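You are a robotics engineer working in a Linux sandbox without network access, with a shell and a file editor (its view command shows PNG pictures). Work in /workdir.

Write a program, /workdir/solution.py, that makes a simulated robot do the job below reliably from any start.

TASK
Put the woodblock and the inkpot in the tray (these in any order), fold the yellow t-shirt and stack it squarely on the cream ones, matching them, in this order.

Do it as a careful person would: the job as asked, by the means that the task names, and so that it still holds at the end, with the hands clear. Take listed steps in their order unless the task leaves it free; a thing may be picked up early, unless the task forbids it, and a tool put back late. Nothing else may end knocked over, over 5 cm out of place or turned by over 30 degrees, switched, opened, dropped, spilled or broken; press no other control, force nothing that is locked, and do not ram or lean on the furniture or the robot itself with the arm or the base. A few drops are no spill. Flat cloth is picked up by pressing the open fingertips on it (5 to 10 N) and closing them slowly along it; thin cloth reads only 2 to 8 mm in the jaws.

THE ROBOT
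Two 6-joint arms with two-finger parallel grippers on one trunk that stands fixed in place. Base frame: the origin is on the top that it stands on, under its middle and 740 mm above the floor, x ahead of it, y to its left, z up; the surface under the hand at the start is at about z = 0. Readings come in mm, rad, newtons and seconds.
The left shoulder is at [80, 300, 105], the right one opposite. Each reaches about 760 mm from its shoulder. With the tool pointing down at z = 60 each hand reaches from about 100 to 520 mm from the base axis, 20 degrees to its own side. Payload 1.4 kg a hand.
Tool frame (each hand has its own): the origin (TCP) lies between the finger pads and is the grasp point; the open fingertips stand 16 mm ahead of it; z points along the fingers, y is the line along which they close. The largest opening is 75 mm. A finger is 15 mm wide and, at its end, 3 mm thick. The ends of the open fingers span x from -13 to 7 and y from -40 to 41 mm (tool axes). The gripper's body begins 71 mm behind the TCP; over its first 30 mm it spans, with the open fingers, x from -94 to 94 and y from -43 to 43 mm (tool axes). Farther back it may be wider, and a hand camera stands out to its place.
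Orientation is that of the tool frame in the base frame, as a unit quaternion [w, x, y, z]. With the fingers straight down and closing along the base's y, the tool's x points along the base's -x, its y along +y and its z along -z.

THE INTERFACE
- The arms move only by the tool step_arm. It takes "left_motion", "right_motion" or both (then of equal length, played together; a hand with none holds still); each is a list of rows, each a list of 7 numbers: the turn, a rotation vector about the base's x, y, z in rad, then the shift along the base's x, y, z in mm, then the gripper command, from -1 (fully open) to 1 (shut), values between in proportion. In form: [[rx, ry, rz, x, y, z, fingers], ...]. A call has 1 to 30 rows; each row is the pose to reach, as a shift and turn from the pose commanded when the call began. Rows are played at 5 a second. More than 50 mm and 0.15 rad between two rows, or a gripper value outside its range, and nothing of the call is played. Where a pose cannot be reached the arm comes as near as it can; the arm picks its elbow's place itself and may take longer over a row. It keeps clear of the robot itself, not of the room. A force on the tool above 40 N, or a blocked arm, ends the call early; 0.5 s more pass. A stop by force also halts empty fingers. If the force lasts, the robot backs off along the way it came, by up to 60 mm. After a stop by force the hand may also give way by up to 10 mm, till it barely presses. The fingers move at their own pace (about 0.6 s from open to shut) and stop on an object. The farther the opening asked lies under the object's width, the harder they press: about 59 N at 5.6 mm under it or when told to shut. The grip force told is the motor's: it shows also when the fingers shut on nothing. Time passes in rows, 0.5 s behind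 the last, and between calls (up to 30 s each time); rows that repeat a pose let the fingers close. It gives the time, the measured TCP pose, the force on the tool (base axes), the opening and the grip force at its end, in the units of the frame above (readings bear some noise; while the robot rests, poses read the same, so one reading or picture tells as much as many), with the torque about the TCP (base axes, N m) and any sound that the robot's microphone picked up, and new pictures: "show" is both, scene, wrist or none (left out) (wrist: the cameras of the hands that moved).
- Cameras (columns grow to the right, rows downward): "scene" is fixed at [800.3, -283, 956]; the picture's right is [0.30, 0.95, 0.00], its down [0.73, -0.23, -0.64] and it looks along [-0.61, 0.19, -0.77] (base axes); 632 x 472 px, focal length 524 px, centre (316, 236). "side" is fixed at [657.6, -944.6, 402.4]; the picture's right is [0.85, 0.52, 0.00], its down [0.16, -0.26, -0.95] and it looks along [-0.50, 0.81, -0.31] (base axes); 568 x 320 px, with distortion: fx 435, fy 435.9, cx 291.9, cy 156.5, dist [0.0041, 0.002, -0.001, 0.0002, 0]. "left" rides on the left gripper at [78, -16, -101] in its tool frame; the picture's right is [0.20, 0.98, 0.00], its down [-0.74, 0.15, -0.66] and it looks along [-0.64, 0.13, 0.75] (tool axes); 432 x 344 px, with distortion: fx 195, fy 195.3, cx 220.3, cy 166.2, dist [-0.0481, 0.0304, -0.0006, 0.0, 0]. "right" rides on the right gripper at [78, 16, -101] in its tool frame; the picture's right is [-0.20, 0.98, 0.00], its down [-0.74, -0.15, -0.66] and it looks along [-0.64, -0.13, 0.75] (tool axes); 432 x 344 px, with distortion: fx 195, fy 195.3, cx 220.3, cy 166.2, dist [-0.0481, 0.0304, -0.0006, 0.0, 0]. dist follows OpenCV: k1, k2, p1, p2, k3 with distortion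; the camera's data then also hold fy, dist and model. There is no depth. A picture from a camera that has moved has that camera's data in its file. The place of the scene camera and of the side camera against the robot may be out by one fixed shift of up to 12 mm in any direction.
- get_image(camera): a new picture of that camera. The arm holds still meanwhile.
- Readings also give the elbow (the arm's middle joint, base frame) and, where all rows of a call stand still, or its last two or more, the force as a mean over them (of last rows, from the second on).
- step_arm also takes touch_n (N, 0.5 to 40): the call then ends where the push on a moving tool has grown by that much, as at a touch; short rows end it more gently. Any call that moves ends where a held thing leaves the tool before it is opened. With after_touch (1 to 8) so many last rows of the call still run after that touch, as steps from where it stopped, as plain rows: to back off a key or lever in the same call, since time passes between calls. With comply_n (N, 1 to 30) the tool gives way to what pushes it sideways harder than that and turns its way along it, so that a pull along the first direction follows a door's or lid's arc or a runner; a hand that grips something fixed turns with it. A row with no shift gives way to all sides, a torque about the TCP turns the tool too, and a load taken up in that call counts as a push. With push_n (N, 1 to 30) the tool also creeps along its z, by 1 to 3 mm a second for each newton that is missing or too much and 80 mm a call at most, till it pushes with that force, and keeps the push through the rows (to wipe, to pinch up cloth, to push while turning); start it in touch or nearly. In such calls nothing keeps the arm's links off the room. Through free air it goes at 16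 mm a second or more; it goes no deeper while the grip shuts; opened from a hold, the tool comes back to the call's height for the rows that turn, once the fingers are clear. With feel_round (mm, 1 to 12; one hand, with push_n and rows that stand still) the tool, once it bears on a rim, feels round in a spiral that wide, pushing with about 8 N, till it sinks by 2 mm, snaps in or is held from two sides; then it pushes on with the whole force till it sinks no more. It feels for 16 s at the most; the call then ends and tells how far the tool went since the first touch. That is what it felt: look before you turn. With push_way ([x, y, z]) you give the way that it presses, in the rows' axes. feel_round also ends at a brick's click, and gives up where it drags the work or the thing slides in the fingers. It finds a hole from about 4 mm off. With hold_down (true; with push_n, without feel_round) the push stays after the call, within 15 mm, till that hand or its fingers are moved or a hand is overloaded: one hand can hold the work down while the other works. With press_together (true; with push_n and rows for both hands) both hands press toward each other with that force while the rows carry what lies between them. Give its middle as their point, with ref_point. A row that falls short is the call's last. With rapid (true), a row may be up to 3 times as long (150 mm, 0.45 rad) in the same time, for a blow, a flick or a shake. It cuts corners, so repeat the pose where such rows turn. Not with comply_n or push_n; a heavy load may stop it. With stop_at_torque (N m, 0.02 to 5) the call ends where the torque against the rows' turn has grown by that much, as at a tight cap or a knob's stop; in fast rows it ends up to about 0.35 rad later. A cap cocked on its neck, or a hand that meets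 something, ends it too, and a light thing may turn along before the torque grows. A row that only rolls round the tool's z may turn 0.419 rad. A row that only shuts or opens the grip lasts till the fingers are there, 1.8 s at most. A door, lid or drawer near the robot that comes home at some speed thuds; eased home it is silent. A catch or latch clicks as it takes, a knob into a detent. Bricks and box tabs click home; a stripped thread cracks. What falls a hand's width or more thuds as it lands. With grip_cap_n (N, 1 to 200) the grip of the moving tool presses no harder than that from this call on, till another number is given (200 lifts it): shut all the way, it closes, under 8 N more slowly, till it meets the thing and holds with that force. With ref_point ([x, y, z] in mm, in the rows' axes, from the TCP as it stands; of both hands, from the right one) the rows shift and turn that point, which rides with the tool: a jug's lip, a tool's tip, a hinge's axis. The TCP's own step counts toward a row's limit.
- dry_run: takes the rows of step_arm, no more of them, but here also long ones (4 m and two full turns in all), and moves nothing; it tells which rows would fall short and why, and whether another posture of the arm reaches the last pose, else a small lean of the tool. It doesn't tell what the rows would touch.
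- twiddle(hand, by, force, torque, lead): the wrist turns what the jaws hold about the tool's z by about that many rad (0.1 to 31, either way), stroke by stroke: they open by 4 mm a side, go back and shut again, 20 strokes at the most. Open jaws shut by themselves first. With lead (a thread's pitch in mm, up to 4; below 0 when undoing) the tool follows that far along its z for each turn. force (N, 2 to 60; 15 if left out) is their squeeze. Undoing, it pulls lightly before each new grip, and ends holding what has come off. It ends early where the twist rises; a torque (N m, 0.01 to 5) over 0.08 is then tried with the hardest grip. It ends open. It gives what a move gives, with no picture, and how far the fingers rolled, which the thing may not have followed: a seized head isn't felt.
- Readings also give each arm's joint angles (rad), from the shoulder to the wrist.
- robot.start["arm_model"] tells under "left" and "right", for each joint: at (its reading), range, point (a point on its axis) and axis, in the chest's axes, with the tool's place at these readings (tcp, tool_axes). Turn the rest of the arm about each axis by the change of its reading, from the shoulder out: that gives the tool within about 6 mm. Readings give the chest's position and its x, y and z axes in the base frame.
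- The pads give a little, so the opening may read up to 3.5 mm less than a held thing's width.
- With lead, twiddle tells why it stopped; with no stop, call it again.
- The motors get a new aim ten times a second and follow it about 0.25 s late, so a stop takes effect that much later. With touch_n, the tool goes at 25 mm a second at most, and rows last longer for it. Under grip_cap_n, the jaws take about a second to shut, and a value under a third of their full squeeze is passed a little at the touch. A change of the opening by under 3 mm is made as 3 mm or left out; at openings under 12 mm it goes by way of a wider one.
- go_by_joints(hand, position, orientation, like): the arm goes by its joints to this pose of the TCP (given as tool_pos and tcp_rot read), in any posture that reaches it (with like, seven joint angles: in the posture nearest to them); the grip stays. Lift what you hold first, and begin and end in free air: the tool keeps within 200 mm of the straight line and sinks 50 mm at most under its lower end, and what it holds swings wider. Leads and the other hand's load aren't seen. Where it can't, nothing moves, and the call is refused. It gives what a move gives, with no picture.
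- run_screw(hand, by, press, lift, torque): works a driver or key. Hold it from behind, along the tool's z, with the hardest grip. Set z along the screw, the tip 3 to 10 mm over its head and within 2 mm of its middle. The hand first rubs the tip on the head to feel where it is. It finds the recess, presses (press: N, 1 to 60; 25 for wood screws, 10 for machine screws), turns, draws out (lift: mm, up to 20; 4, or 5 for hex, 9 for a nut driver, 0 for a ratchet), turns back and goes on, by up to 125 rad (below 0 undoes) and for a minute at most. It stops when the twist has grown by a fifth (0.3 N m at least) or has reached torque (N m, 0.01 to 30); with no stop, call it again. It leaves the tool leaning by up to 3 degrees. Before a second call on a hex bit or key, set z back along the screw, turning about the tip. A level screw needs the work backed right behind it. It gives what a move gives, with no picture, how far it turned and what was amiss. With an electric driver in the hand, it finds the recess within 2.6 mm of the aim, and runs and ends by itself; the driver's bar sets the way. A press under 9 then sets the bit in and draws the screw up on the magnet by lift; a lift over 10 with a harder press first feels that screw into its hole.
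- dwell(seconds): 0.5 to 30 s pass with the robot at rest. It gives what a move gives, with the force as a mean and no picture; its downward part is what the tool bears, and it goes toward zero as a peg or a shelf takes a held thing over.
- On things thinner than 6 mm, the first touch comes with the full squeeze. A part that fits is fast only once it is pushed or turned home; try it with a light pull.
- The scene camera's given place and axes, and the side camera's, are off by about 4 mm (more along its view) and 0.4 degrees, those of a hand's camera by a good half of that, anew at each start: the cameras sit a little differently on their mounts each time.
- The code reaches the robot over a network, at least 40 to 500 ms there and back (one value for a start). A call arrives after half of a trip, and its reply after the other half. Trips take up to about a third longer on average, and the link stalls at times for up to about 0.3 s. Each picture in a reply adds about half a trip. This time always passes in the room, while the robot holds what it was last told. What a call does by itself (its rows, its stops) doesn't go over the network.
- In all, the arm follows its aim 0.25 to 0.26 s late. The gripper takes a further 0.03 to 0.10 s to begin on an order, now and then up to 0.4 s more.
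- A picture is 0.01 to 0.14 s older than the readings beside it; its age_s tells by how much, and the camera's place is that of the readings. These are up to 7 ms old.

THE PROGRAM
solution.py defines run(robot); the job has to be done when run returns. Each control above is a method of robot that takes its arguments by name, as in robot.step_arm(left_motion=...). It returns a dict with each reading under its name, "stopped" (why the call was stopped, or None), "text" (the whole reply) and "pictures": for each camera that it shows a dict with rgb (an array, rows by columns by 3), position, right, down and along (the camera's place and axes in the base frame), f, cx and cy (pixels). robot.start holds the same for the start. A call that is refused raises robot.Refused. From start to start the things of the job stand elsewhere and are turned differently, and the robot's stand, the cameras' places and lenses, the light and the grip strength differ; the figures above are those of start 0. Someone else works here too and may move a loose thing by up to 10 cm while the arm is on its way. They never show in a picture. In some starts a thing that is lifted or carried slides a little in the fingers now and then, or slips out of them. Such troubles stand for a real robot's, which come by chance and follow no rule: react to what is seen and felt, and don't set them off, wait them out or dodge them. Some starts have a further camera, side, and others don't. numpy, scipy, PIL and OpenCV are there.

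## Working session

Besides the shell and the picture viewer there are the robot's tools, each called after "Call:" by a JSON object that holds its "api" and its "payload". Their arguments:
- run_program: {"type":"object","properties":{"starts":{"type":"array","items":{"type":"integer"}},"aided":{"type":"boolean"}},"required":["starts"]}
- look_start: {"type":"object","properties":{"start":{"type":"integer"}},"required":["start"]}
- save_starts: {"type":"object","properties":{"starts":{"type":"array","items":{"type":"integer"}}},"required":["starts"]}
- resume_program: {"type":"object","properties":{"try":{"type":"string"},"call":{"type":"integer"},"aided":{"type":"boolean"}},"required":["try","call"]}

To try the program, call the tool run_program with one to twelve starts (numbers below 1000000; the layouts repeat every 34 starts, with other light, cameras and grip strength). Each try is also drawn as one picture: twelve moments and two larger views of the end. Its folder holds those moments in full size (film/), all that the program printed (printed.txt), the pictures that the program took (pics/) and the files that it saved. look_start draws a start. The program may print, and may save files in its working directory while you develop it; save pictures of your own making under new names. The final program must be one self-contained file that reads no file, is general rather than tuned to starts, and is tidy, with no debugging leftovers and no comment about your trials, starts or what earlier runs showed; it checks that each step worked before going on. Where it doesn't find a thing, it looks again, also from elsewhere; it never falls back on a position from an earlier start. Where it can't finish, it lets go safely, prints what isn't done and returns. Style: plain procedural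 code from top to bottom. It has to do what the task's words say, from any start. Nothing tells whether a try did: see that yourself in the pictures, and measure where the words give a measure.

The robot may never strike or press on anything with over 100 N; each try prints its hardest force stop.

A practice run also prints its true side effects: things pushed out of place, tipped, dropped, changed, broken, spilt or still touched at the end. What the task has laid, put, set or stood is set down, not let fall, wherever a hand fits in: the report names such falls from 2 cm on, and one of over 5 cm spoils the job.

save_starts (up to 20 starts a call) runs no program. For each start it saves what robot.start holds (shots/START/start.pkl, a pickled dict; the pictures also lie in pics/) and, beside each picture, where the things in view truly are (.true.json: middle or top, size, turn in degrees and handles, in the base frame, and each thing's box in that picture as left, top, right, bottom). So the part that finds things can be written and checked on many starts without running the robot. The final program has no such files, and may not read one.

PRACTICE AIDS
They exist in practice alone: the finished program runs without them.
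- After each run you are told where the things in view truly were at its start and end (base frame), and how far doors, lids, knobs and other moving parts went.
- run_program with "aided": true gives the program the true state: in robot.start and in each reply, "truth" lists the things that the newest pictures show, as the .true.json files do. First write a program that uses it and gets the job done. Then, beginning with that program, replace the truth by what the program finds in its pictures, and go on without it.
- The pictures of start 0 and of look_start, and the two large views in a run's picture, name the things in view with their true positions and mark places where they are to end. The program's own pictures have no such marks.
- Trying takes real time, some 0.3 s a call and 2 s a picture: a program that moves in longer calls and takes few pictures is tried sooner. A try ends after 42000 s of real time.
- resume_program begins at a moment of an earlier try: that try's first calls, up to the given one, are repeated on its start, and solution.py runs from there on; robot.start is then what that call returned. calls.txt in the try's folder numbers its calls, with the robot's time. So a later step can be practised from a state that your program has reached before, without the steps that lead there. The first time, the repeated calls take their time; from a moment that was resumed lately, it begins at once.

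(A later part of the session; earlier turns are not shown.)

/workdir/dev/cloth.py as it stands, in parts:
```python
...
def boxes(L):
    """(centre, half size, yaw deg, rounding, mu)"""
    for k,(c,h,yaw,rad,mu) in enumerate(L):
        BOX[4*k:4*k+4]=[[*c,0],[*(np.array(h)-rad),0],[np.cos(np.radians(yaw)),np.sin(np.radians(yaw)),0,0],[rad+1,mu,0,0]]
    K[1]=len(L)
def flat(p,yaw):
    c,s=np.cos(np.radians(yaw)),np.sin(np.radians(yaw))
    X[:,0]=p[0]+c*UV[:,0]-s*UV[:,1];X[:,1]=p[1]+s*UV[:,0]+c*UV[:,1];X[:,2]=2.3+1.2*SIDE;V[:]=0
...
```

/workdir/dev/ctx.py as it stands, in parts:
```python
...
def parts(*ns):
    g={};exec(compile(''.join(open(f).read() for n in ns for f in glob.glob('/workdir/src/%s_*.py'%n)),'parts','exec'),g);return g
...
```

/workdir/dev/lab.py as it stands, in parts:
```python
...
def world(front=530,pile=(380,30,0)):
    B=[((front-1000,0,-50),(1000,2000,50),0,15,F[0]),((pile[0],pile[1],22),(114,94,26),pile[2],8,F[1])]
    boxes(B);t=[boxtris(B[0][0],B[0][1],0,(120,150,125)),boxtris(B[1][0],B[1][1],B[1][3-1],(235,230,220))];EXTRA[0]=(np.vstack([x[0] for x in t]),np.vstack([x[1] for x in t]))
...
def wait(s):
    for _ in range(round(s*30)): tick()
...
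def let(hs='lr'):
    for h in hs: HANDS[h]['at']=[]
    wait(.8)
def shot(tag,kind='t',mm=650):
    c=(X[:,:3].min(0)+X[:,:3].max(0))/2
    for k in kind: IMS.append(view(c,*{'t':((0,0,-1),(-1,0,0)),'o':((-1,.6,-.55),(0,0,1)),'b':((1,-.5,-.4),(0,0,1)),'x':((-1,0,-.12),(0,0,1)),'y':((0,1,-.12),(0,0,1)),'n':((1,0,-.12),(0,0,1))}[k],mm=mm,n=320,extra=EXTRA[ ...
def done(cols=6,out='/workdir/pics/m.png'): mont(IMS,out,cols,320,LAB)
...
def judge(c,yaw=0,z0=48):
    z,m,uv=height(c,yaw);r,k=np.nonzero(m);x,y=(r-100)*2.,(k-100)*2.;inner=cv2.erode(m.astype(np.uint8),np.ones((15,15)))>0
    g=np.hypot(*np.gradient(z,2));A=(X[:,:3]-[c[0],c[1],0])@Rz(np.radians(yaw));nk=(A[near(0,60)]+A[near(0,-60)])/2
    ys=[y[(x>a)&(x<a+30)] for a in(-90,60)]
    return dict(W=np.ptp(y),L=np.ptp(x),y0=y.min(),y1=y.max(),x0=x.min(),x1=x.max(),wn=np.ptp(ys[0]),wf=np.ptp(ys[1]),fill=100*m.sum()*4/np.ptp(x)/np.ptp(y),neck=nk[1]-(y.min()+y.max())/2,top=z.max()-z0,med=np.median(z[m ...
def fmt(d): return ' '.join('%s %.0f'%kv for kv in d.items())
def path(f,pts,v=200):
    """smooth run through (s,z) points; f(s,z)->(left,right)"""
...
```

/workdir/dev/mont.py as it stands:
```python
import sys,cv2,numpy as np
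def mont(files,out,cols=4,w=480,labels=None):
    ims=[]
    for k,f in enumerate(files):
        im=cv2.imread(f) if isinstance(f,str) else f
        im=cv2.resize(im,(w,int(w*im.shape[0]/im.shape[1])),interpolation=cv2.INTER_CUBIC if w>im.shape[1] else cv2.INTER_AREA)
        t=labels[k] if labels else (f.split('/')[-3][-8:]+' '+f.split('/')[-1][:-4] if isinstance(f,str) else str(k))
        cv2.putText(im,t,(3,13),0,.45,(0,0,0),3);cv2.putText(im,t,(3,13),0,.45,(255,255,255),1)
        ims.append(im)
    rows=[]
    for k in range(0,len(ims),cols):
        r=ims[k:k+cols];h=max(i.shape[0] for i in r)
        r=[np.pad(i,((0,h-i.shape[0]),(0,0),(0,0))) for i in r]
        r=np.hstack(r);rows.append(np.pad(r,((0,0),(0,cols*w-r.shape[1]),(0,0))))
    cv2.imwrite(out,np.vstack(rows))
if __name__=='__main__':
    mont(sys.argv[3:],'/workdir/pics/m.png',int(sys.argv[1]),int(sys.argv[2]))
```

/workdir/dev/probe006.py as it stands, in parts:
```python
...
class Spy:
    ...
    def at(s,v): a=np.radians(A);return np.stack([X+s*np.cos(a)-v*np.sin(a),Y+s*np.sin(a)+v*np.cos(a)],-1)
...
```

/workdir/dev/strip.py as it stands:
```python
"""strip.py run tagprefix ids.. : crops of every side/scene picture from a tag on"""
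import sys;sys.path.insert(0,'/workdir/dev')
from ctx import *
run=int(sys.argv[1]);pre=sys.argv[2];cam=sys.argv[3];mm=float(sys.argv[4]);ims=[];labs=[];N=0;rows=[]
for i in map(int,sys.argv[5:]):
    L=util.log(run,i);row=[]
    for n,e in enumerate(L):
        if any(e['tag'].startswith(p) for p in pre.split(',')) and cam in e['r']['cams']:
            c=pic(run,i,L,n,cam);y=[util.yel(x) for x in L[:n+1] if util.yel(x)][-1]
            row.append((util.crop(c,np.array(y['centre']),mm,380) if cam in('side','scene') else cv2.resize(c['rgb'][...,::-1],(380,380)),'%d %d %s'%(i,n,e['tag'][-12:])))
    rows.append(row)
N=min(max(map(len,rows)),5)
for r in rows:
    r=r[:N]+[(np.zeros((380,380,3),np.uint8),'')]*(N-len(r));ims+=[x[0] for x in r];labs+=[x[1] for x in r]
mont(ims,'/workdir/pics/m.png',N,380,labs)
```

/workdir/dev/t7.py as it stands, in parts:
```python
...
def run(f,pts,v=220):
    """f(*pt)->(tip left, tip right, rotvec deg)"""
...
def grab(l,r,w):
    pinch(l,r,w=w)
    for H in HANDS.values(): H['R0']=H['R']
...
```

View /workdir/pics/m.png

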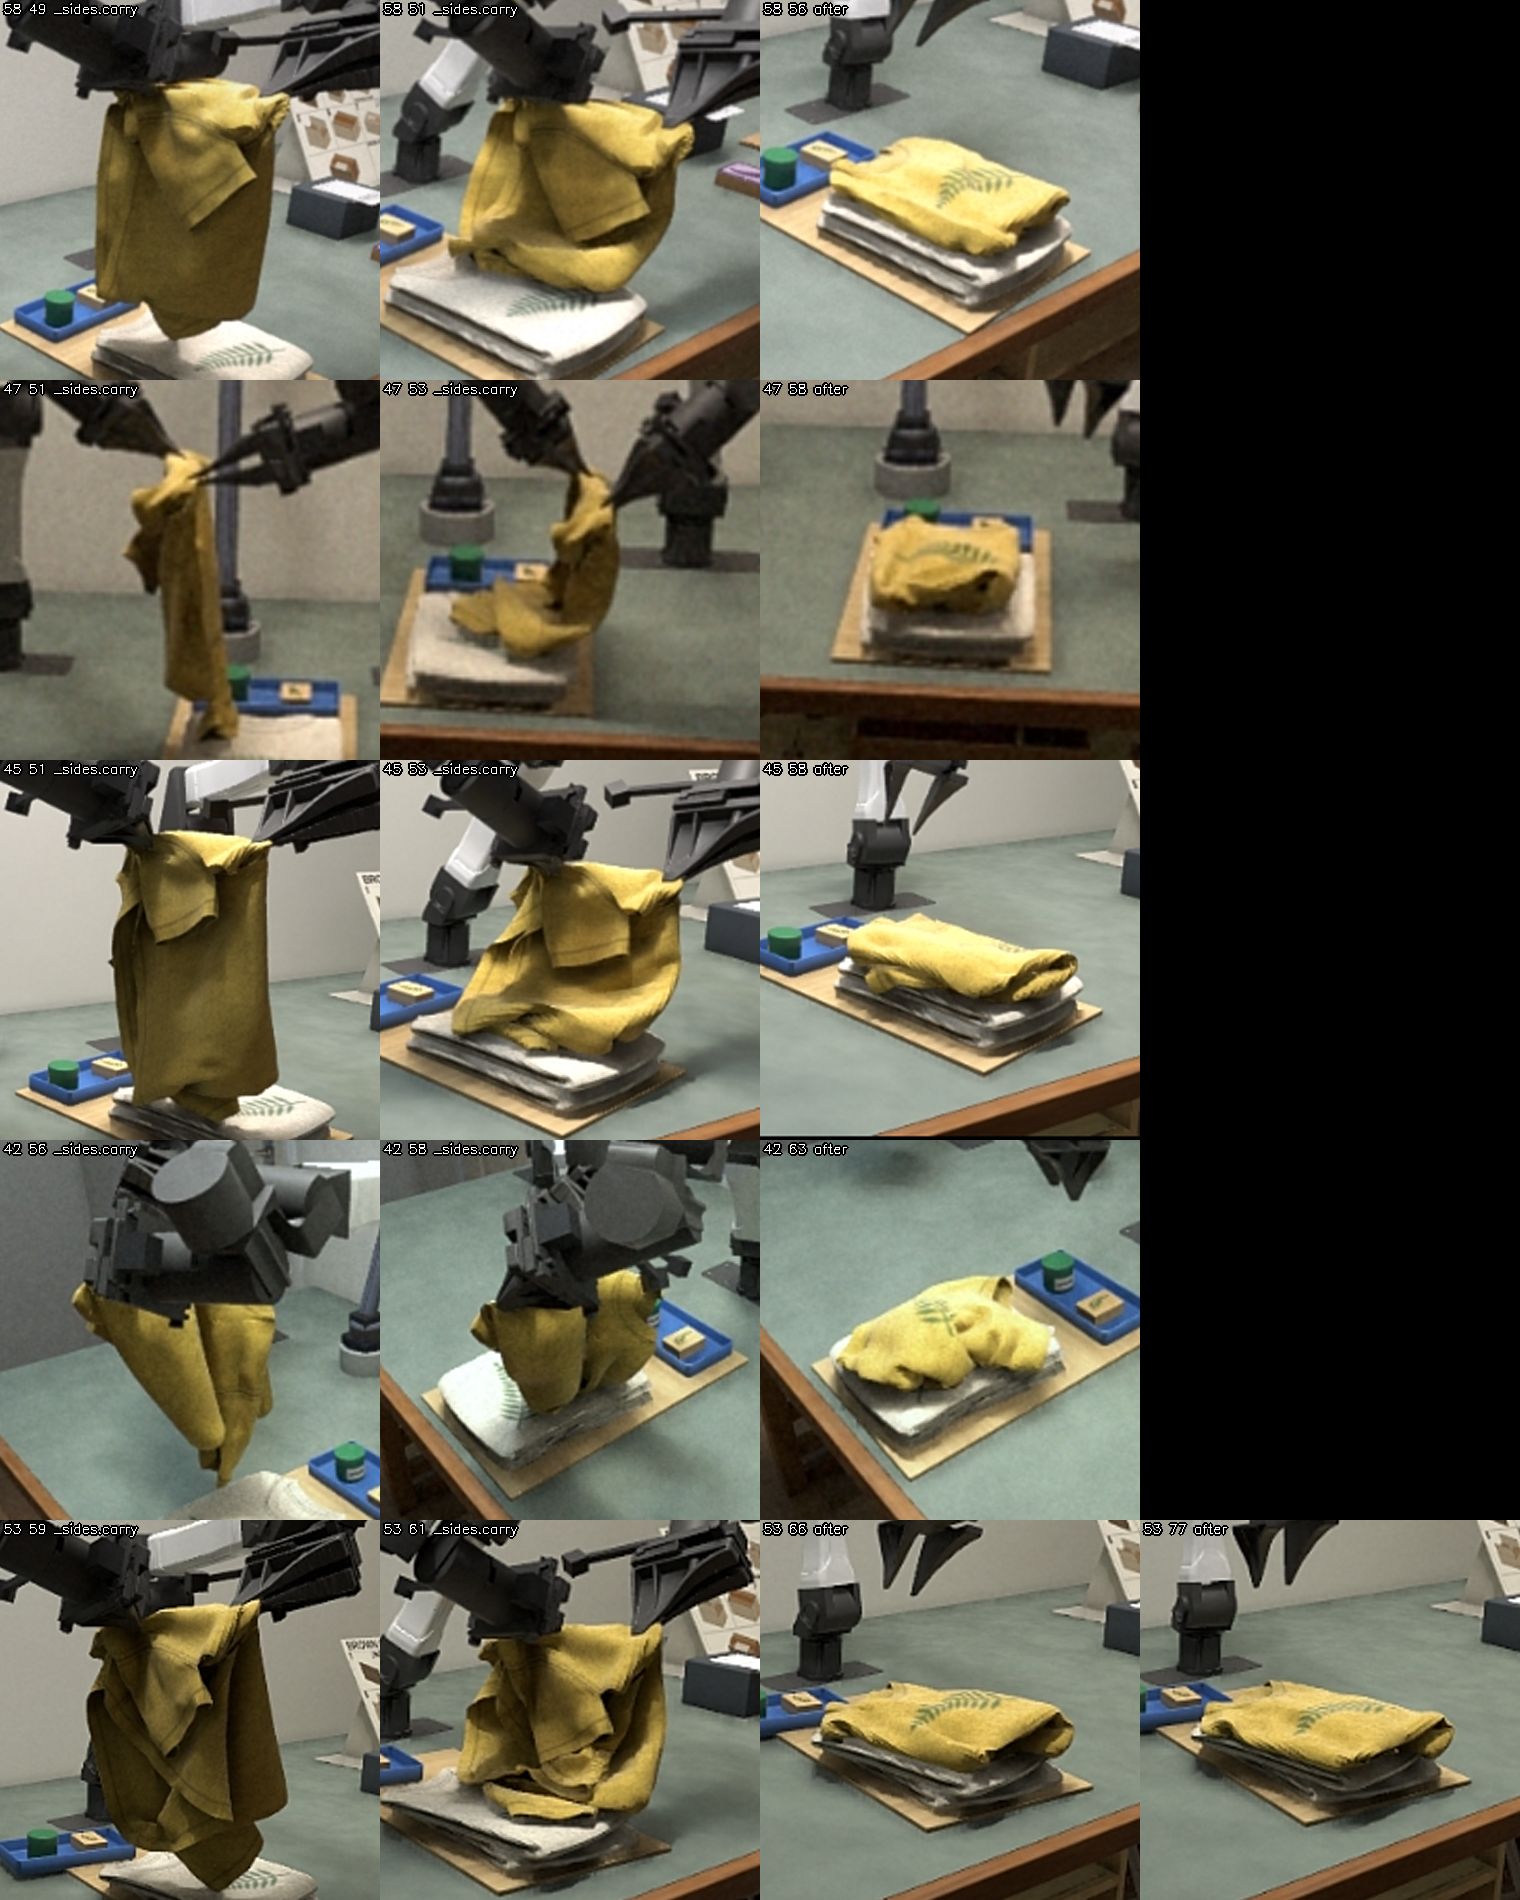

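```bash
cd /workdir
python3 - <<'E'
import sys;sys.path.insert(0,'/workdir/dev')
from ctx import *
g=parts('a','b');np.set_printoptions(suppress=True,linewidth=200)
for i in (34,37,43,47,53,56,60,58,45,35,42):
    L=util.log(7,i);notes={n[0]:n[1:] for e in L for n in e.get('notes',[])}
    k=[n for n,e in enumerate(L) if e['tag']=='fold_sides.clear_view'][-1];y=util.yel(L[k]);tg=notes['plan'][0]
    hem=[util.yel(e) for e in L if e['tag']=='fold_in_half.carry' and util.yel(e)]
    f=lambda P:g['in_frame'](tg,P).round().astype(int).tolist()
    print(i,'z',notes['plan'][1],'own',f(y['own_corners']),'neck',f(y['neck']),'top',y['top_z'],'open',y['lies_open'],'len',np.round(notes['lengths'][0]),'hang z',[c[2] for c in hem[0]['own_corners']], 'xy',f(hem[0]['own_corners'])[:2])
    prev={}
    for n,e in enumerate(L):
        for x in e['r'].get('truth') or []:
            nm=x['name']+('1' if x['name'].startswith('fold') and x['centre'][2]>30 else '') if 'centre' in x else None
            if nm and (nm.startswith('fold') or nm=='tray'):
                p=np.array([*x['centre'][:2],x['yaw']])
                if nm in prev and (abs(p-prev[nm]).max()>3): print('    ',n,e['tag'],nm,(p-prev[nm]))
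                prev[nm]=p
E
```

```text
34 z 48.0 own [[102, -109], [95, 106], [106, 163], [56, -195]] neck [37, 33] top 78.0 open 0.45 len [ nan 200. 196.] hang z [79.0, 49.0, 322.0, 413.0] xy [[45, -153], [97, 105]]
37 z 48.0 own [[56, -38], [181, 163], [102, 135], [91, -170]] neck [119, -14] top 79.0 open 0.41 len [216. 212. 212.] hang z [83.0, 152.0, 328.0, 398.0] xy [[49, -72], [90, 199]]
     5 stow.set_down tray [-3. -8.  0.]
43 z 48.0 own [[104, -4], [215, 148], [117, 185], [77, -154]] neck [124, 29] top 88.0 open 0.4 len [220. 218.  nan] hang z [119.0, 175.0, 320.0, 427.0] xy [[122, -20], [86, 161]]
47 z 48.0 own [[80, -132], [57, 76], [121, 145], [117, -222]] neck [21, -11] top 74.0 open 0.47 len [226. 224. 222.] hang z [82.0, 55.0, 331.0, 364.0] xy [[65, -162], [51, 91]]
     31 shake_out.let_go folded cream t-shirt1 [2. 4. 1.]
53 z 48.0 own [[60, -101], [53, 117], [104, 170], [109, -206]] neck [18, -10] top 74.0 open 0.46 len [206. 210. 208.] hang z [56.0, 60.0, 358.0, 347.0] xy [[88, -133], [53, 131]]
     11 stow.set_down tray [-12. -66.  -2.]
     12 stow.set_down tray [ -4. -21.  -3.]
     14 stow.set_down folded cream t-shirt1 [ 14.  -8. -13.]
     21 stow.set_down folded cream t-shirt1 [-11. -14.  29.]
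56 z 48.0 own [[75, -94], [65, 146], [50, 175], [79, -151]] neck [68, 0] top 90.0 open 0.43 len [222. 228. 230.] hang z [99.0, 87.0, 374.0, 407.0] xy [[38, -149], [32, 156]]
     25 drag_out.let_go folded cream t-shirt1 [-1.  9. -7.]
     30 shake_out.pinch folded cream t-shirt [-3. -5. -1.]
     30 shake_out.pinch folded cream t-shirt1 [-2. -4.  0.]
     34 shake_out.let_go folded cream t-shirt [ 8. 10.  2.]
     34 shake_out.let_go folded cream t-shirt1 [7. 8. 1.]
60 z 48.0 own [[32, -130], [54, 101], [114, 161], [89, -209]] neck [15, 3] top 78.0 open 0.47 len [216. 212. 210.] hang z [69.0, 55.0, 353.0, 379.0] xy [[35, -137], [43, 124]]
58 z 48.0 own [[64, -130], [69, 91], [101, 145], [134, -161]] neck [20, -5] top 89.0 open 0.45 len [216. 218. 212.] hang z [67.0, 51.0, 337.0, 338.0] xy [[66, -139], [68, 114]]
45 z 48.0 own [[95, -101], [99, 113], [125, 172], [114, -168]] neck [24, 24] top 72.0 open 0.44 len [222. 210. 204.] hang z [49.0, 70.0, 360.0, 335.0] xy [[103, -104], [96, 161]]
     12 stow.set_down tray [ 1. -4.  0.]
35 z 0.0 own [[90, -1], [230, 186], [131, 158], [135, -207]] neck [115, -17] top 55.0 open 0.44 len [214. 218. 194.] hang z [53.0, 176.0, 283.0, 326.0] xy [[19, -14], [114, 163]]
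42 z 0.0 own [[96, -123], [63, 141], [123, 208], [127, -209]] neck [27, -1] top 41.0 open 0.48 len [226. 224. 224.] hang z [24.0, 31.0, 315.0, 313.0] xy [[64, -134], [31, 143]]
```

```bash
cd /workdir; cat dev/cloth.py dev/lab.py dev/t7.py
```

```text
"""local two-layer shirt (XPBD) + rasteriser"""
import numpy as np,cv2
from scipy.spatial import Delaunay
from jit import jit,arr
H0=11.5
def pattern():
    half=[((0,56),'s'),((29,100),'s'),((45,140),'s'),((140,230),'o'),((198,178),'s'),((180,163),'s'),((428,163),'o')]
    pts=[(np.array(p,float),k) for p,k in half];pts+=[(np.array([p[0],-p[1]]),k) for (p,_),k in zip(pts[::-1],['s','s','o','s','s','s','n'])]
    out=[];key={};U=[];side=[];T=[]
    for face,depth in ((1,58),(-1,13)):
        B=[];seam=[]
        for i,(p,k) in enumerate(pts):
            q=pts[(i+1)%len(pts)][0]
            if k=='n':
                t=np.linspace(0,np.pi,200);c=np.stack([depth*np.sin(t),-56*np.cos(t)],1);s=np.r_[0,np.cumsum(np.linalg.norm(np.diff(c,axis=0),axis=1))];n=round(s[-1]/H0)
                seg=[c[np.searchsorted(s,s[-1]*j/n)] for j in range(n)]
            else: n=max(1,round(np.linalg.norm(q-p)/H0));seg=[p+(q-p)*j/n for j in range(n)]
            B+=seg;seam+=[k=='s' or j==0 for j in range(n)]
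        B=np.array(B);poly=B.astype(np.float32)
        rg=np.random.RandomState(face+5)
        G=np.array([(u+(j%2)*H0/2,j*H0*.866) for j in range(-26,27) for u in np.arange(0,440,H0)])+rg.randn(53*39,2)*.5
        G=G[[cv2.pointPolygonTest(poly,tuple(map(float,g)),True)>H0*.55 for g in G]]
        Q=np.vstack([B,G])
        for it in range(6):
            t=Delaunay(Q).simplices;t=t[[cv2.pointPolygonTest(poly,tuple(map(float,c)),True)>1 for c in Q[t].mean(1)]]
            if it==5: break
            s=np.zeros_like(Q);n=np.zeros(len(Q))
            for a in range(3): np.add.at(s,t[:,a],Q[t].sum(1)-Q[t[:,a]]);np.add.at(n,t[:,a],2)
            Q[len(B):]=(s/n[:,None])[len(B):]
        ix=[]
        for j,q in enumerate(Q):
            sm=j<len(B) and seam[j];k=(round(q[0],2),round(q[1],2))
            if sm and k in key: ix.append(key[k]);continue
            ix.append(len(U));U.append(q);side.append(0 if sm else face)
            if sm: key[k]=ix[-1]
        a,b=Q[t[:,1]]-Q[t[:,0]],Q[t[:,2]]-Q[t[:,0]];f=(a[:,0]*b[:,1]-a[:,1]*b[:,0])*face<0;t[f]=t[f][:,::-1]
        T+=[(*np.array(ix)[x],face) for x in t]
    return np.array(U),np.array(side),np.array(T)
UV,SIDE,TRI=pattern();N=len(UV);NT=len(TRI)
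ed={}
for t in TRI:
    for k in range(3): ed.setdefault(tuple(sorted((t[k],t[(k+1)%3]))),[]).append(t[(k+2)%3])
rg=np.random.RandomState(0);EL=list(ed);rg.shuffle(EL);NE=len(EL);BL=[(*e,*ed[e]) for e in EL if len(ed[e])==2];NB=len(BL)
X=arr('X',N,'v');P=arr('P',N,'v');V=arr('V',N,'v');E=arr('E',2*NE,'i');RL=arr('RL',NE,'f');BI=arr('BI',4*NB,'i');BK=arr('BK',2*NB,'v');T=arr('T',4*NT,'i');TG=arr('TG',4*NT,'v')
HEAD=arr('HEAD',32768,'i');NEXT=arr('NEXT',NT,'i');CEN=arr('CEN',NT,'v');MAXC=200000;CI=arr('CI',2*MAXC,'i');CS=arr('CS',MAXC,'f');K=arr('K',16,'i');F=arr('F',16,'f')
BOX=arr('BOX',64,'v');AT=arr('AT',256,'i');AW=arr('AW',256,'v');AP=arr('AP',256,'v');AV=arr('AV',256,'v')
UVV=arr('UVV',N,'v');UVT=arr('UVT',NT,'v');UVV[:,:2]=UV;UVV[:,2]=SIDE;UVT[:,:2]=UV[TRI[:,:3]].mean(1);UVT[:,2]=TRI[:,3]
E[:]=np.array(EL).ravel();RL[:]=[np.linalg.norm(UV[a]-UV[b]) for a,b in EL];BI[:]=np.array(BL).ravel();T[:]=TRI.ravel()
def cot(a,b): return a@b/abs(a[0]*b[1]-a[1]*b[0])
def area(a,b): return abs(a[0]*b[1]-a[1]*b[0])/2
MASS=sum(area(UV[t[1]]-UV[t[0]],UV[t[2]]-UV[t[0]]) for t in TRI)/N;DT=1/1500
KS=[];AS=[]
for a,b,c,d in BL:
    e=UV[b]-UV[a];c1,c2,c3,c4=cot(e,UV[c]-UV[a]),cot(e,UV[d]-UV[a]),cot(-e,UV[c]-UV[b]),cot(-e,UV[d]-UV[b])
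    KS.append([c1/(c1+c3),c2/(c2+c4),(c1+c3)/np.sqrt(e@e),(c2+c4)/np.sqrt(e@e),e@e]);AS.append(area(e,UV[c]-UV[a])+area(e,UV[d]-UV[a]))
KS=np.array(KS);AS=np.array(AS)
def material(c=15,mu_t=.5,mu_c=.6,damp=3.,squash=.3,th=2.):
    p,q,a,b,ee=KS.T;den=a*a+b*b+(a*p+b*q)**2+(a*(1-p)+b*(1-q))**2+MASS*AS/ee/(9810*c**3*DT*DT)
    BK[:NB]=np.stack([p,q,a/den,b/den],1)
    F[:6]=[mu_t,mu_c,1-damp*DT,squash,th,0]
@jit
def geom():
    for t in range(0,4*NT,4):
        a=X[T[t]];u=X[T[t+1]]-a;v=X[T[t+2]]-a;n=cross(u,v);s=1/(dot(n,n)+1e-6)
        TG[t]=a;TG[t+1]=n*sqrt(s);TG[t+2]=cross(v,n)*s;TG[t+3]=cross(n,u)*s
@jit
def broad():
    geom()
    for i in range(32768): HEAD[i]=-1
    for t in range(NT):
        c=(X[T[4*t]]+X[T[4*t+1]]+X[T[4*t+2]])*.333333;CEN[t]=c;c=c*.08
        h=(int(c.x)&31)|((int(c.y)&31)<<5)|((int(c.z)&31)<<10);NEXT[t]=HEAD[h];HEAD[h]=t
    m=0
    for i in range(N):
        p=X[i];c=p*.08;cx=int(c.x);cy=int(c.y);cz=int(c.z)
        for z in range(cz-1,cz+2):
            for y in range(cy-1,cy+2):
                for x in range(cx-1,cx+2):
                    t=HEAD[(x&31)|((y&31)<<5)|((z&31)<<10)]
                    while t>=0:
                        r=p-CEN[t]
                        if dot(r,r)<130:
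                            q=4*t;r=p-TG[q];d=dot(r,TG[q+1]);u=dot(r,TG[q+2]);v=dot(r,TG[q+3])
                            if abs(d)<6 and min(u,v,1-u-v)>-.33 and T[q]!=i and T[q+1]!=i and T[q+2]!=i and m<MAXC:
                                CI[2*m]=i;CI[2*m+1]=q;CS[m]=1.
                                r=UVV[i]-UVT[t]
                                if d<0 or r.x*r.x+r.y*r.y<70 and UVV[i].z*UVT[t].z<0: CS[m]=-1.
                                m+=1
                        t=NEXT[t]
    K[0]=m
@jit
def sub():
    g=vec(0,0,-9810*1.0)*DT;f=F[2];sq=F[3]*.5;th=F[4]
    for i in range(N):
        v=(V[i]+g)*f;P[i]=X[i];X[i]=X[i]+v*DT
    for k in range(NB):
        q=4*k;a=BI[q];b=BI[q+1];c=BI[q+2];d=BI[q+3];w=BK[k];o=X[a]
        e=X[b]-o;u=cross(e,X[c]-o);v=cross(X[d]-o,e);s=1/sqrt(vec(dot(u,u),dot(v,v),dot(e,e),1)+1e-4);u=u*s.x;v=v*s.y
        h=sqrt(max(dot(u,v)*.5+.5,1e-4));h=min(max(dot(cross(u,v),e)*s.z/(2*h*(1+h)),-1),1);h=h*(4-.86*h*h)
        u=u*(h*w.z);v=v*(h*w.w)
        X[c]+=u;X[d]+=v;r=u*w.x+v*w.y;X[b]-=r;X[a]=o-u-v+r
    for k in range(NE):
        a=E[2*k];b=E[2*k+1];r=X[b]-X[a];e=1-RL[k]/sqrt(dot(r,r));r=r*max(e*.5,e*sq)
        X[a]+=r;X[b]-=r
    for k in range(K[2]):
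        q=AT[k];a=T[q];b=T[q+1];c=T[q+2];w=AW[k];AP[k]+=AV[k]
        r=(AP[k]-X[a]*w.x-X[b]*w.y-X[c]*w.z)*w.w
        X[a]+=r*w.x;X[b]+=r*w.y;X[c]+=r*w.z
    geom()
    for k in range(K[0]):
        i=CI[2*k];q=CI[2*k+1];r=X[i]-TG[q];n=TG[q+1]*CS[k];h=dot(r,n)
        if h>th+.3: continue
        u=dot(r,TG[q+2]).x;v=dot(r,TG[q+3]).x;w=1-u-v;o=min(u,v,w)
        if o<-.03:
            if h<0: CS[k]=-CS[k]
            if o<-.2: continue
        u=max(u,0);v=max(v,0);w=max(w,0);s=1/(u+v+w);u*=s;v*=s;w*=s
        a=T[q];b=T[q+1];c=T[q+2];r=X[i]-X[a]*w-X[b]*u-X[c]*v
        if o<-.03:
            h=sqrt(dot(r,r))+1e-6;n=r/h
        else: h=dot(r,n)
        if h>=th: continue
        e=min(th-h,1.);m=r-(P[i]-P[a]*w-P[b]*u-P[c]*v);mn=dot(m,n);m=m-n*mn
        e=min(e,max(-mn,0)+.06)
        r=(n*e-m*min(1,F[1]*e/(sqrt(dot(m,m))+1e-9)))/(1+u*u+v*v+w*w)
        X[i]+=r;X[a]-=r*w;X[b]-=r*u;X[c]-=r*v
    for k in range(0,4*K[1],4):
        o=BOX[k];hs=BOX[k+1];ax=BOX[k+2];ay=vec(-ax.y,ax.x,0);rad=BOX[k+3].x
        for i in range(N):
            r=X[i]-o
            if r.z>hs.z+rad: continue
            r=vec(dot(r,ax),dot(r,ay),r.z);r=r-min(max(r,-hs),hs);h=sqrt(dot(r,r))
            if h>=rad or h<1e-6: continue
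            n=(ax*r.x+ay*r.y+vec(0,0,r.z))/h;e=rad-h;m=X[i]-P[i];m=m-n*dot(m,n)
            X[i]+=n*e-m*min(1,BOX[k+3].y*e/(sqrt(dot(m,m))+1e-9))
    top=0.
    for i in range(N):
        v=(X[i]-P[i])/DT;V[i]=v;top+=dot(v,v)
    F[5]=sqrt(top/N)
@jit
def advance(n:int):
    for j in range(n):
        broad()
        for k in range(10): sub()
def boxes(L):
    """(centre, half size, yaw deg, rounding, mu)"""
    for k,(c,h,yaw,rad,mu) in enumerate(L):
        BOX[4*k:4*k+4]=[[*c,0],[*(np.array(h)-rad),0],[np.cos(np.radians(yaw)),np.sin(np.radians(yaw)),0,0],[rad+1,mu,0,0]]
    K[1]=len(L)
def flat(p,yaw):
    c,s=np.cos(np.radians(yaw)),np.sin(np.radians(yaw))
    X[:,0]=p[0]+c*UV[:,0]-s*UV[:,1];X[:,1]=p[1]+s*UV[:,0]+c*UV[:,1];X[:,2]=2.3+1.2*SIDE;V[:]=0
def hits(p):
    """layers under the point p, top first: (z, triangle, weights)"""
    A=X[TRI[:,:3],:3].astype(float);u=A[:,1]-A[:,0];v=A[:,2]-A[:,0];r=np.array(p[:2])-A[:,0,:2];d=u[:,0]*v[:,1]-u[:,1]*v[:,0]+1e-9
    a=(r[:,0]*v[:,1]-r[:,1]*v[:,0])/d;b=(u[:,0]*r[:,1]-u[:,1]*r[:,0])/d;W=np.stack([1-a-b,a,b],1)
    return sorted([(W[t]@A[t,:,2],t,W[t]) for t in np.where(W.min(1)>=0)[0]],key=lambda x:-x[0])
def near(u,v,face=1): return int(np.argmin(np.hypot(UV[:,0]-u,UV[:,1]-v)+1000*(SIDE==-face)))
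# ---- rasteriser: screen triangles -> triangle id and weights per pixel
MW=1400;ZB=arr('ZB',MW*1000,'f');IB=arr('IB',MW*1000,'v');SV=arr('SV',3*NT+9000,'v')
@jit
def raster(n:int,w:int,h:int):
    for i in range(w*h): ZB[i]=0.
    for t in range(n):
        a=SV[3*t];b=SV[3*t+1];c=SV[3*t+2];lo=min(a,b,c);hi=max(a,b,c)
        if lo.z<=0: continue
        u=b-a;v=c-a;d=1/(u.x*v.y-u.y*v.x+1e-9)
        for y in range(max(int(lo.y)+1,0),min(int(hi.y)+1,h)):
            for x in range(max(int(lo.x)+1,0),min(int(hi.x)+1,w)):
                rx=x-a.x;ry=y-a.y;p=(rx*v.y-ry*v.x)*d;q=(u.x*ry-u.y*rx)*d
                if min(p,q,1-p-q)>=-1e-4:
                    z=a.z+p*u.z+q*v.z
                    if z>ZB[y*w+x]: ZB[y*w+x]=z;IB[y*w+x]=vec(p*b.z/z,q*c.z/z,t)
def texture(face):
    im=np.zeros((450,520,3),np.uint8);im[:]=(225,185,70);c=lambda u,v:(int(v+260),int(u));dk=(170,135,50)
    cv2.line(im,c(418,-170),c(418,170),dk,2)
    for r in (0,): cv2.ellipse(im,c(0,0),(78,80 if face>0 else 30),0,0,180,dk,3)
    for s in (1,-1): cv2.polylines(im,[np.array([c(26,130*s),c(90,131*s),c(140,142*s),c(172,166*s)])],False,dk,2);cv2.line(im,c(92,232*s),c(175,186*s),dk,2)
    if face>0:
        for v in range(-55,56,11): cv2.line(im,c(128+v*.15,v-6),c(172+v*.15,v+4),(70,105,60),5)
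    return im
TEX=np.stack([texture(1),texture(-1)]).astype(np.float32)
def draw(project,eye,w,h,extra=None,tint=False):
    """project(points)->(x,y,1/depth); extra=(triangles n,3,3 ; colours n,3). Returns rgb, mask, 1/depth"""
    A=X[:,:3].astype(float);S=project(A)[TRI[:,:3]].reshape(-1,3)
    if extra is not None: S=np.vstack([S,project(extra[0].reshape(-1,3))])
    SV[:len(S),:3]=S;raster(len(S)//3,w,h)
    z=ZB[:w*h].reshape(h,w).copy();m=z>0;I=IB[:w*h].reshape(h,w,4)[m];t=I[:,2].astype(int);col=np.zeros((len(t),3));c=t<NT
    fn=np.cross(A[TRI[:,1]]-A[TRI[:,0]],A[TRI[:,2]]-A[TRI[:,0]]);vn=np.zeros_like(A)
    for k in range(3): np.add.at(vn,TRI[:,k],fn)
    tc=t[c];W=np.stack([1-I[c,0]-I[c,1],I[c,0],I[c,1]],1)[...,None];v=TRI[tc,:3]
    n=(vn[v]*W).sum(1);n/=np.linalg.norm(n,axis=1,keepdims=True)+1e-9;uv=(UV[v]*W).sum(1);out=((eye-A[v[:,0]])*fn[tc]).sum(1)>0;n[~out]*=-1
    back=(TRI[tc,3]<0)|~out;tx=TEX[back.astype(int),np.clip(uv[:,0],0,449).astype(int),np.clip(uv[:,1]+260,0,519).astype(int)]
    if tint: tx[TRI[tc,3]<0]*=[1,.72,.9];tx[abs(uv[:,1])>131+np.clip(uv[:,0]-110,0,70)*.6]*=[.8,1,2.4]
    col[c]=tx*(.55+.47*np.clip(n@[.35,.3,.887],-.5,1))[:,None]
    if extra is not None: col[~c]=extra[1][t[~c]-NT]
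    im=np.zeros((h,w,3),np.float32);im[m]=col
    return im,m,z
def view(c,look=(0,0,-1),up=(-1,0,0),mm=700,n=420,extra=None):
    a=np.array(look,float);a/=np.linalg.norm(a);r=np.cross(a,up);r/=np.linalg.norm(r);d=np.cross(a,r);eye=np.array(c)-a*4000;k=2*n/mm*4000
    def project(A): A=A-eye;z=A@a;return np.stack([n+k*(A@r)/z,n+k*(A@d)/z,1/z],1)
    im,m,z=draw(project,eye,2*n,2*n,extra,True);im[~m]=(110,125,110)
    dep=np.where(m,1/np.maximum(z,1e-9),4600).astype(np.float32);im*=np.clip(1-np.clip(dep-cv2.GaussianBlur(cv2.erode(dep,np.ones((3,3))),(0,0),2)-2,0,8)/20,0,1)[...,None]
    return cv2.resize(np.clip(im,0,255).astype(np.uint8),(n,n),interpolation=cv2.INTER_AREA)[...,::-1].copy()
material()
if __name__=='__main__':
    import time;from mont import mont
    print(N,NT,NE,NB);boxes([((0,0,-50),(2000,2000,50),0,8,.5)]);flat((100,0),0);t=time.time();advance(150);print(time.time()-t,K[0],F[5],X[:,2].max(),np.ptp(X[UV[:,0]>400,1]))
    ims=[view((320,0,0)),view((320,0,0),(-1,.5,-.5),(0,0,1))]
    k=0;J=[near(97,235),near(97,-235)]
    for j in J:
        for z,t,w in hits(X[j]): AT[k]=4*t;AW[k]=[*w,1/(w@w)];AP[k]=[*X[j,:2],z,0];k+=1
    K[2]=k
    for d,s in (((0,0,450),2),((0,0,0),1.5),((-100,0,-100),1),((-345,0,-345),2),((0,0,0),.5)):
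        AV[:k,:3]=np.array(d)/(s*1500);t=time.time();advance(int(s*150));print((time.time()-t)/s,K[0],F[5],X[:,2].min(),X[:,2].max())
        ims.append(view(X[:,:3].mean(0),(-1,.7,-.5),(0,0,1)))
    K[2]=0;advance(150);print(F[5],X[:,2].max());ims.append(view(X[:,:3].mean(0)))
    mont(ims,'/workdir/pics/m.png',4,420)
"""strategy bench: two point-like hands on the local shirt"""
from cloth import *
import cloth
from mont import mont
from scipy.spatial.transform import Rotation as Rot
from kin import *
A3=lambda *a:np.array(a,float)
def tool(yaw,tilt=0): return Rz(np.radians(yaw))@Ry(-np.radians(tilt))@DOWN
HANDS={h:dict(p=A3(0,0,900),R=DOWN,at=[]) for h in 'lr'};IMS=[];LAB=[];EXTRA=[None]
def boxtris(c,h,yaw,col):
    v=np.array([[x,y,z] for x in(-1,1) for y in(-1,1) for z in(-1,1)])*h@Rz(np.radians(yaw)).T+c
    f=[(1,3,7,5,1),(0,1,3,2,.7),(4,5,7,6,.8),(0,1,5,4,.6),(2,3,7,6,.75)]
    return np.array([v[[q[0],q[k],q[k+1]]] for q in f for k in(1,2)]),np.array([np.array(col)*q[4] for q in f for k in(1,2)])
def world(front=530,pile=(380,30,0)):
    B=[((front-1000,0,-50),(1000,2000,50),0,15,F[0]),((pile[0],pile[1],22),(114,94,26),pile[2],8,F[1])]
    boxes(B);t=[boxtris(B[0][0],B[0][1],0,(120,150,125)),boxtris(B[1][0],B[1][1],B[1][3-1],(235,230,220))];EXTRA[0]=(np.vstack([x[0] for x in t]),np.vstack([x[1] for x in t]))
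def tick():
    k=0
    for H in HANDS.values():
        for t,w,q,cur in H['at']:
            new=H['p']+H['R']@q;AT[k]=4*t;AW[k]=[*w,1/(w@w)];AP[k,:3]=cur;AV[k,:3]=(new-cur)/50;cur[:]=new;k+=1
    K[2]=k;advance(5)
def wait(s):
    for _ in range(round(s*30)): tick()
def go(l=None,r=None,v=250,dl=None,dr=None):
    """straight moves; dl, dr: rotation vectors (deg)"""
    G={h:(HANDS[h]['p'].copy(),HANDS[h]['R'],A3(*p),np.radians(d if d is not None else [0,0,0])) for h,p,d in(('l',l,dl),('r',r,dr)) if p is not None}
    n=int(max(np.linalg.norm(g[2]-g[0]) for g in G.values())/v*30)+3;s=0
    ts=np.convolve(np.r_[np.zeros(4),np.arange(1,n+1)/n,np.ones(4)],np.ones(5)/5,'valid')
    for s in ts:
        for h,(p0,R0,p1,d) in G.items(): HANDS[h]['p']=p0+(p1-p0)*s;HANDS[h]['R']=Rot.from_rotvec(d*s).as_matrix()@R0
        tick()
def pinch(l=None,r=None,w=45,layers=99):
    """l, r: (x, y, heading of closing line)"""
    J=[]
    for h,a in(('l',l),('r',r)):
        if a is None: continue
        R=tool(a[2]-90);p=A3(a[0],a[1],0);hs=hits(p);z0=hs[-1][0]-1 if hs else 0;p[2]=z0+16;HANDS[h].update(p=p,R=R,at=[])
        for x in(-6,5):
            for s in(-1,0,1):
                c=p+R@[x,s*w/2,0];hs=hits(c)[:layers];n=len(hs)
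                for k,(z,t,wt) in enumerate(hs):
                    cur=A3(c[0],c[1],z);q0=R.T@(cur-p);m=n-1-k
                    q1=A3(x,s*(1.6+2.2*m),16-1.5-2*m) if s else A3(x,0,16-w/2+1-2.2*m)
                    HANDS[h]['at'].append([t,wt,q0.copy(),cur]);J.append((HANDS[h]['at'][-1],q0,q1,A3(x,s*w/2,16-1.2-2.1*m),s))
    for u in np.arange(1,7)/6:
        for a,q0,q1,qp,s in J: a[2][:]=q0+(qp-q0)*u
        tick()
    for u in np.arange(1,25)/24:
        for a,q0,q1,qp,s in J: a[2][:]=qp+(q1-qp)*(u if s else np.sqrt(1-(1-u)**2))
        tick()
def let(hs='lr'):
    for h in hs: HANDS[h]['at']=[]
    wait(.8)
def shot(tag,kind='t',mm=650):
    c=(X[:,:3].min(0)+X[:,:3].max(0))/2
    for k in kind: IMS.append(view(c,*{'t':((0,0,-1),(-1,0,0)),'o':((-1,.6,-.55),(0,0,1)),'b':((1,-.5,-.4),(0,0,1)),'x':((-1,0,-.12),(0,0,1)),'y':((0,1,-.12),(0,0,1)),'n':((1,0,-.12),(0,0,1))}[k],mm=mm,n=320,extra=EXTRA[0]));LAB.append(tag)
def done(cols=6,out='/workdir/pics/m.png'): mont(IMS,out,cols,320,LAB)
def at(u,v): return X[near(u,v),:3].astype(float)
def save(f): np.save(f,X)
def load(f): X[:]=np.load(f);V[:]=0
def height(c,yaw=0,n=200):
    """height map (2 mm cells, rows along the axis) and the u,v,face seen there"""
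    R=Rz(np.radians(yaw))
    def project(A): A=(A-[c[0],c[1],0])@R;return np.stack([n/2+A[:,1]/2,n/2+A[:,0]/2,(A[:,2]+1000)/1000],1)
    _,m,z=draw(project,A3(c[0],c[1],5000),n,n);t=IB[:n*n].reshape(n,n,4)[...,2].astype(int)*m
    return np.where(m,z*1000-1000,0),m,UVT[t]
def judge(c,yaw=0,z0=48):
    z,m,uv=height(c,yaw);r,k=np.nonzero(m);x,y=(r-100)*2.,(k-100)*2.;inner=cv2.erode(m.astype(np.uint8),np.ones((15,15)))>0
    g=np.hypot(*np.gradient(z,2));A=(X[:,:3]-[c[0],c[1],0])@Rz(np.radians(yaw));nk=(A[near(0,60)]+A[near(0,-60)])/2
    ys=[y[(x>a)&(x<a+30)] for a in(-90,60)]
    return dict(W=np.ptp(y),L=np.ptp(x),y0=y.min(),y1=y.max(),x0=x.min(),x1=x.max(),wn=np.ptp(ys[0]),wf=np.ptp(ys[1]),fill=100*m.sum()*4/np.ptp(x)/np.ptp(y),neck=nk[1]-(y.min()+y.max())/2,top=z.max()-z0,med=np.median(z[m])-z0,sd=z[inner].std(),steep=100*(g[inner]>.58).mean())
def fmt(d): return ' '.join('%s %.0f'%kv for kv in d.items())
def path(f,pts,v=200):
    """smooth run through (s,z) points; f(s,z)->(left,right)"""
    pts=np.array(pts,float);d=np.r_[0,np.cumsum(np.linalg.norm(np.diff(pts[:,:2],axis=0),axis=1)+1e-3)];n=int(d[-1]/v*30)+1
    Q=np.stack([np.interp(np.r_[np.zeros(5),np.linspace(0,d[-1],n),np.full(5,d[-1])],d,pts[:,k]) for k in range(pts.shape[1])],1)
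    Q=np.stack([np.convolve(Q[:,k],np.ones(6)/6,'valid') for k in range(Q.shape[1])],1);R0={h:HANDS[h]['R'] for h in 'lr'}
    for q in Q:
        o=f(*q)
        for k,h in enumerate('lr'):
            HANDS[h]['p']=A3(*o[k])
            if len(o)>2: HANDS[h]['R']=Rot.from_rotvec(np.radians(o[2])).as_matrix()@R0[h]
        tick()
"""C-direct: half fold on the pile, then the side folds"""
from lab import *
import sys,os
MAT=[(15,.5,.6),(12,.6,.6),(17,.4,.8),(13,.8,.4)];mi=int(sys.argv[1]);material(*MAT[mi]);px,py=400,0
def run(f,pts,v=220):
    """f(*pt)->(tip left, tip right, rotvec deg)"""
    pts=np.array(pts,float);d=np.r_[0,np.cumsum(np.linalg.norm(np.diff(pts,axis=0),axis=1)+1e-3)];n=int(d[-1]/v*30)+1
    Q=np.stack([np.interp(np.r_[np.zeros(5),np.linspace(0,d[-1],n),np.full(5,d[-1])],d,pts[:,k]) for k in range(pts.shape[1])],1)
    Q=np.stack([np.convolve(Q[:,k],np.ones(6)/6,'valid') for k in range(Q.shape[1])],1)
    for q in Q:
        o=f(*q)
        for k,h in enumerate('lr'):
            H=HANDS[h];H['R']=Rot.from_rotvec(np.radians(o[2])).as_matrix()@H['R0'];H['p']=A3(*o[k])-16*H['R'][:,2]
        tick()
def grab(l,r,w):
    pinch(l,r,w=w)
    for H in HANDS.values(): H['R0']=H['R']
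def half(v=135,sh=-40,s0=20,far=262,zf=182,end=44,sp=220,ins=8):
    f='/tmp/H%d_%d_%d.npy'%(mi,v,ins);x=px-114;u=np.interp(v,[56,142,246],[0,42,122])+ins
    world(2000,(-900,0,0));flat((x,py+sh),0);wait(.3);grab((x+u,py+sh+v,0),(x+u,py+sh-v,0),32)
    F=lambda s,z,t:((x+s,py+sh+v+3,z),(x+s,py+sh-v-3,z),(0,-t,0))
    run(F,[(u,0,0),(200,300,30),(150,480,55),(s0-30,480,55)],350);world(2000,(px,py,0));wait(1.2);shot('hang','b',520)
    z0=48+440-u-14
    run(F,[(s0-30,480,55),(s0-15,z0+10,55),(s0,z0-5,55),(far,48+zf,30),(far,45+zf,30),(end+12,48+22,0),(end,48+8,0)],sp);let();wait(.3);shot('half','t',480)
    hem=[at(440,k)[0]-x for k in(-160,-88,0,88,160)];print('  hem',np.round(hem),'neck',round(at(0,56)[0]-x),'fold',round(X[:,0].max()-x),'top',round(X[:,2].max()-48))
def sides(sn=66,sf=27,v=88,w=45,pts=None,sp=200,sd=1):
    x0,x1=at(0,56)[0],X[abs(X[:,1]-py)<60,0].max();yc=(at(0,56)[1]+at(0,-56)[1])/2+sd*v;m=(x0+x1)/2
    grab((x1-sf,yc,90),(x0+sn,yc,90),w);xf,xn=x1-sf-m+px,x0+sn-m+px
    F=lambda s,z,t=0:((xf+2,py+sd*s,48+z),(xn-2,py+sd*s,48+z),(0,-t,0));y0=sd*(yc-py)
    run(F,[(y0,0),(y0-20,100),(0,300),(90,350)],300);wait(1);shot('hang2','y',450)
    run(F,[(90,350)]+(pts or [(70,319),(-105,168),(-105,164),(78,22),(82,12)]),sp);let();wait(.3)
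if __name__=='__main__':
  for k,(a,b) in enumerate(eval(sys.argv[2])):
    half(**a);sides(**b);shot(str(k),'tx',330);print(mi,k,fmt(judge((px,py))))
  done(5,'/tmp/o%d.png'%(mi%2))
```

```bash
cd /workdir/dev; cat > /tmp/r.sh <<'E'
#!/bin/bash
# r.sh script "args0" "args1"
cd /workdir/dev; (eval "python3 $1 $2" >/tmp/a.txt 2>&1 & eval "python3 $1 $3" >/tmp/b.txt 2>&1; wait); cat /tmp/a.txt /tmp/b.txt
python3 -c "
import cv2,numpy as np
a=[cv2.imread('/tmp/o%d.png'%k) for k in (0,1)];w=max(x.shape[1] for x in a)
cv2.imwrite('/workdir/pics/m.png',np.vstack([np.pad(x,((0,0),(0,w-x.shape[1]),(0,0))) for x in a]))"
E
chmod +x /tmp/r.sh; cp /tmp/r.sh /workdir/dev/r.sh; time ./r.sh t7.py "0 '[(dict(v=120,s0=35),dict(v=94))]'" "1 '[(dict(v=120,s0=35),dict(v=94))]'"
```

```text
  hem [25. 32. 29. 25. 24.] neck -5 fold 221 top 21
0 0 W 206 L 226 y0 -94 y1 112 x0 -116 x1 110 wn 196 wf 198 fill 92 neck -1 top 46 med 22 sd 8 steep 5
  hem [40. 29. 26. 24. 22.] neck -7 fold 219 top 20
1 0 W 200 L 222 y0 -90 y1 110 x0 -116 x1 106 wn 196 wf 196 fill 92 neck -1 top 46 med 23 sd 8 steep 8
real	0m22.312s
user	0m43.555s
sys	0m0.246s
```

View /workdir/pics/m.png

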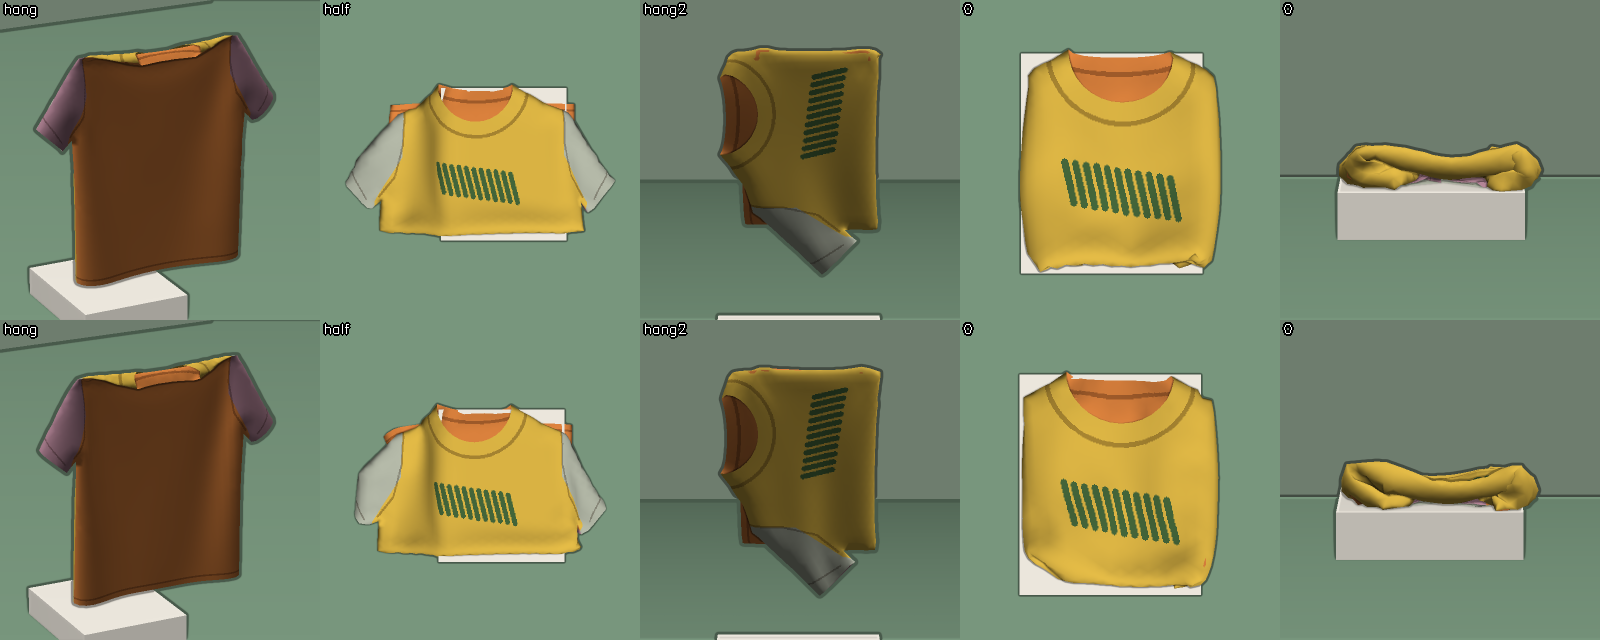

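```bash
cd /workdir/dev; cat > t8.py <<'E'
"""ideal conventional fold for comparison"""
from t7 import *
world(2000,(-900,0,0));flat((200,0),0);X[:,2]=2.3-1.2*SIDE;X[:,1]*=-1;wait(.3)
for sd in(1,-1):
    grab((200+410,sd*150,90),(200+60,sd*150,90),30)
    F=lambda s,z:((612,sd*s,z),(258,sd*s,z),(0,0,0))
    run(F,[(150,0),(135,45),(94,65),(55,45),(42,12)],150);let();shot('side','t',560)
    p=at(170,-sd*205);print(p)
grab((200+42,70,0),(200+42,-70,0),30)
F=lambda s,z:((200+s,70,z),(200+s,-70,z),(0,0,0))
run(F,[(42,0),(90,120),(230,170),(360,110),(415,20)],200);let();wait(.3);shot('half','tny',330)
c=(X[:,:2].min(0)+X[:,:2].max(0))/2;print(fmt(judge(c,0,0)))
done(5,'/tmp/o%d.png'%(mi%2))
E
./r.sh t8.py 0 1
```

```text
[362.19976807  47.53286362   9.28408241]
[372.81115723 -56.48354721  11.39372158]
W 212 L 204 y0 -106 y1 106 x0 -102 x1 102 wn 184 wf 212 fill 90 neck -4 top 39 med 29 sd 6 steep 7
[380.72247314  55.87111664   9.19170856]
[388.07894897 -72.81250763  10.18397617]
W 208 L 192 y0 -104 y1 104 x0 -96 x1 96 wn 184 wf 190 fill 88 neck 18 top 52 med 26 sd 5 steep 10
```

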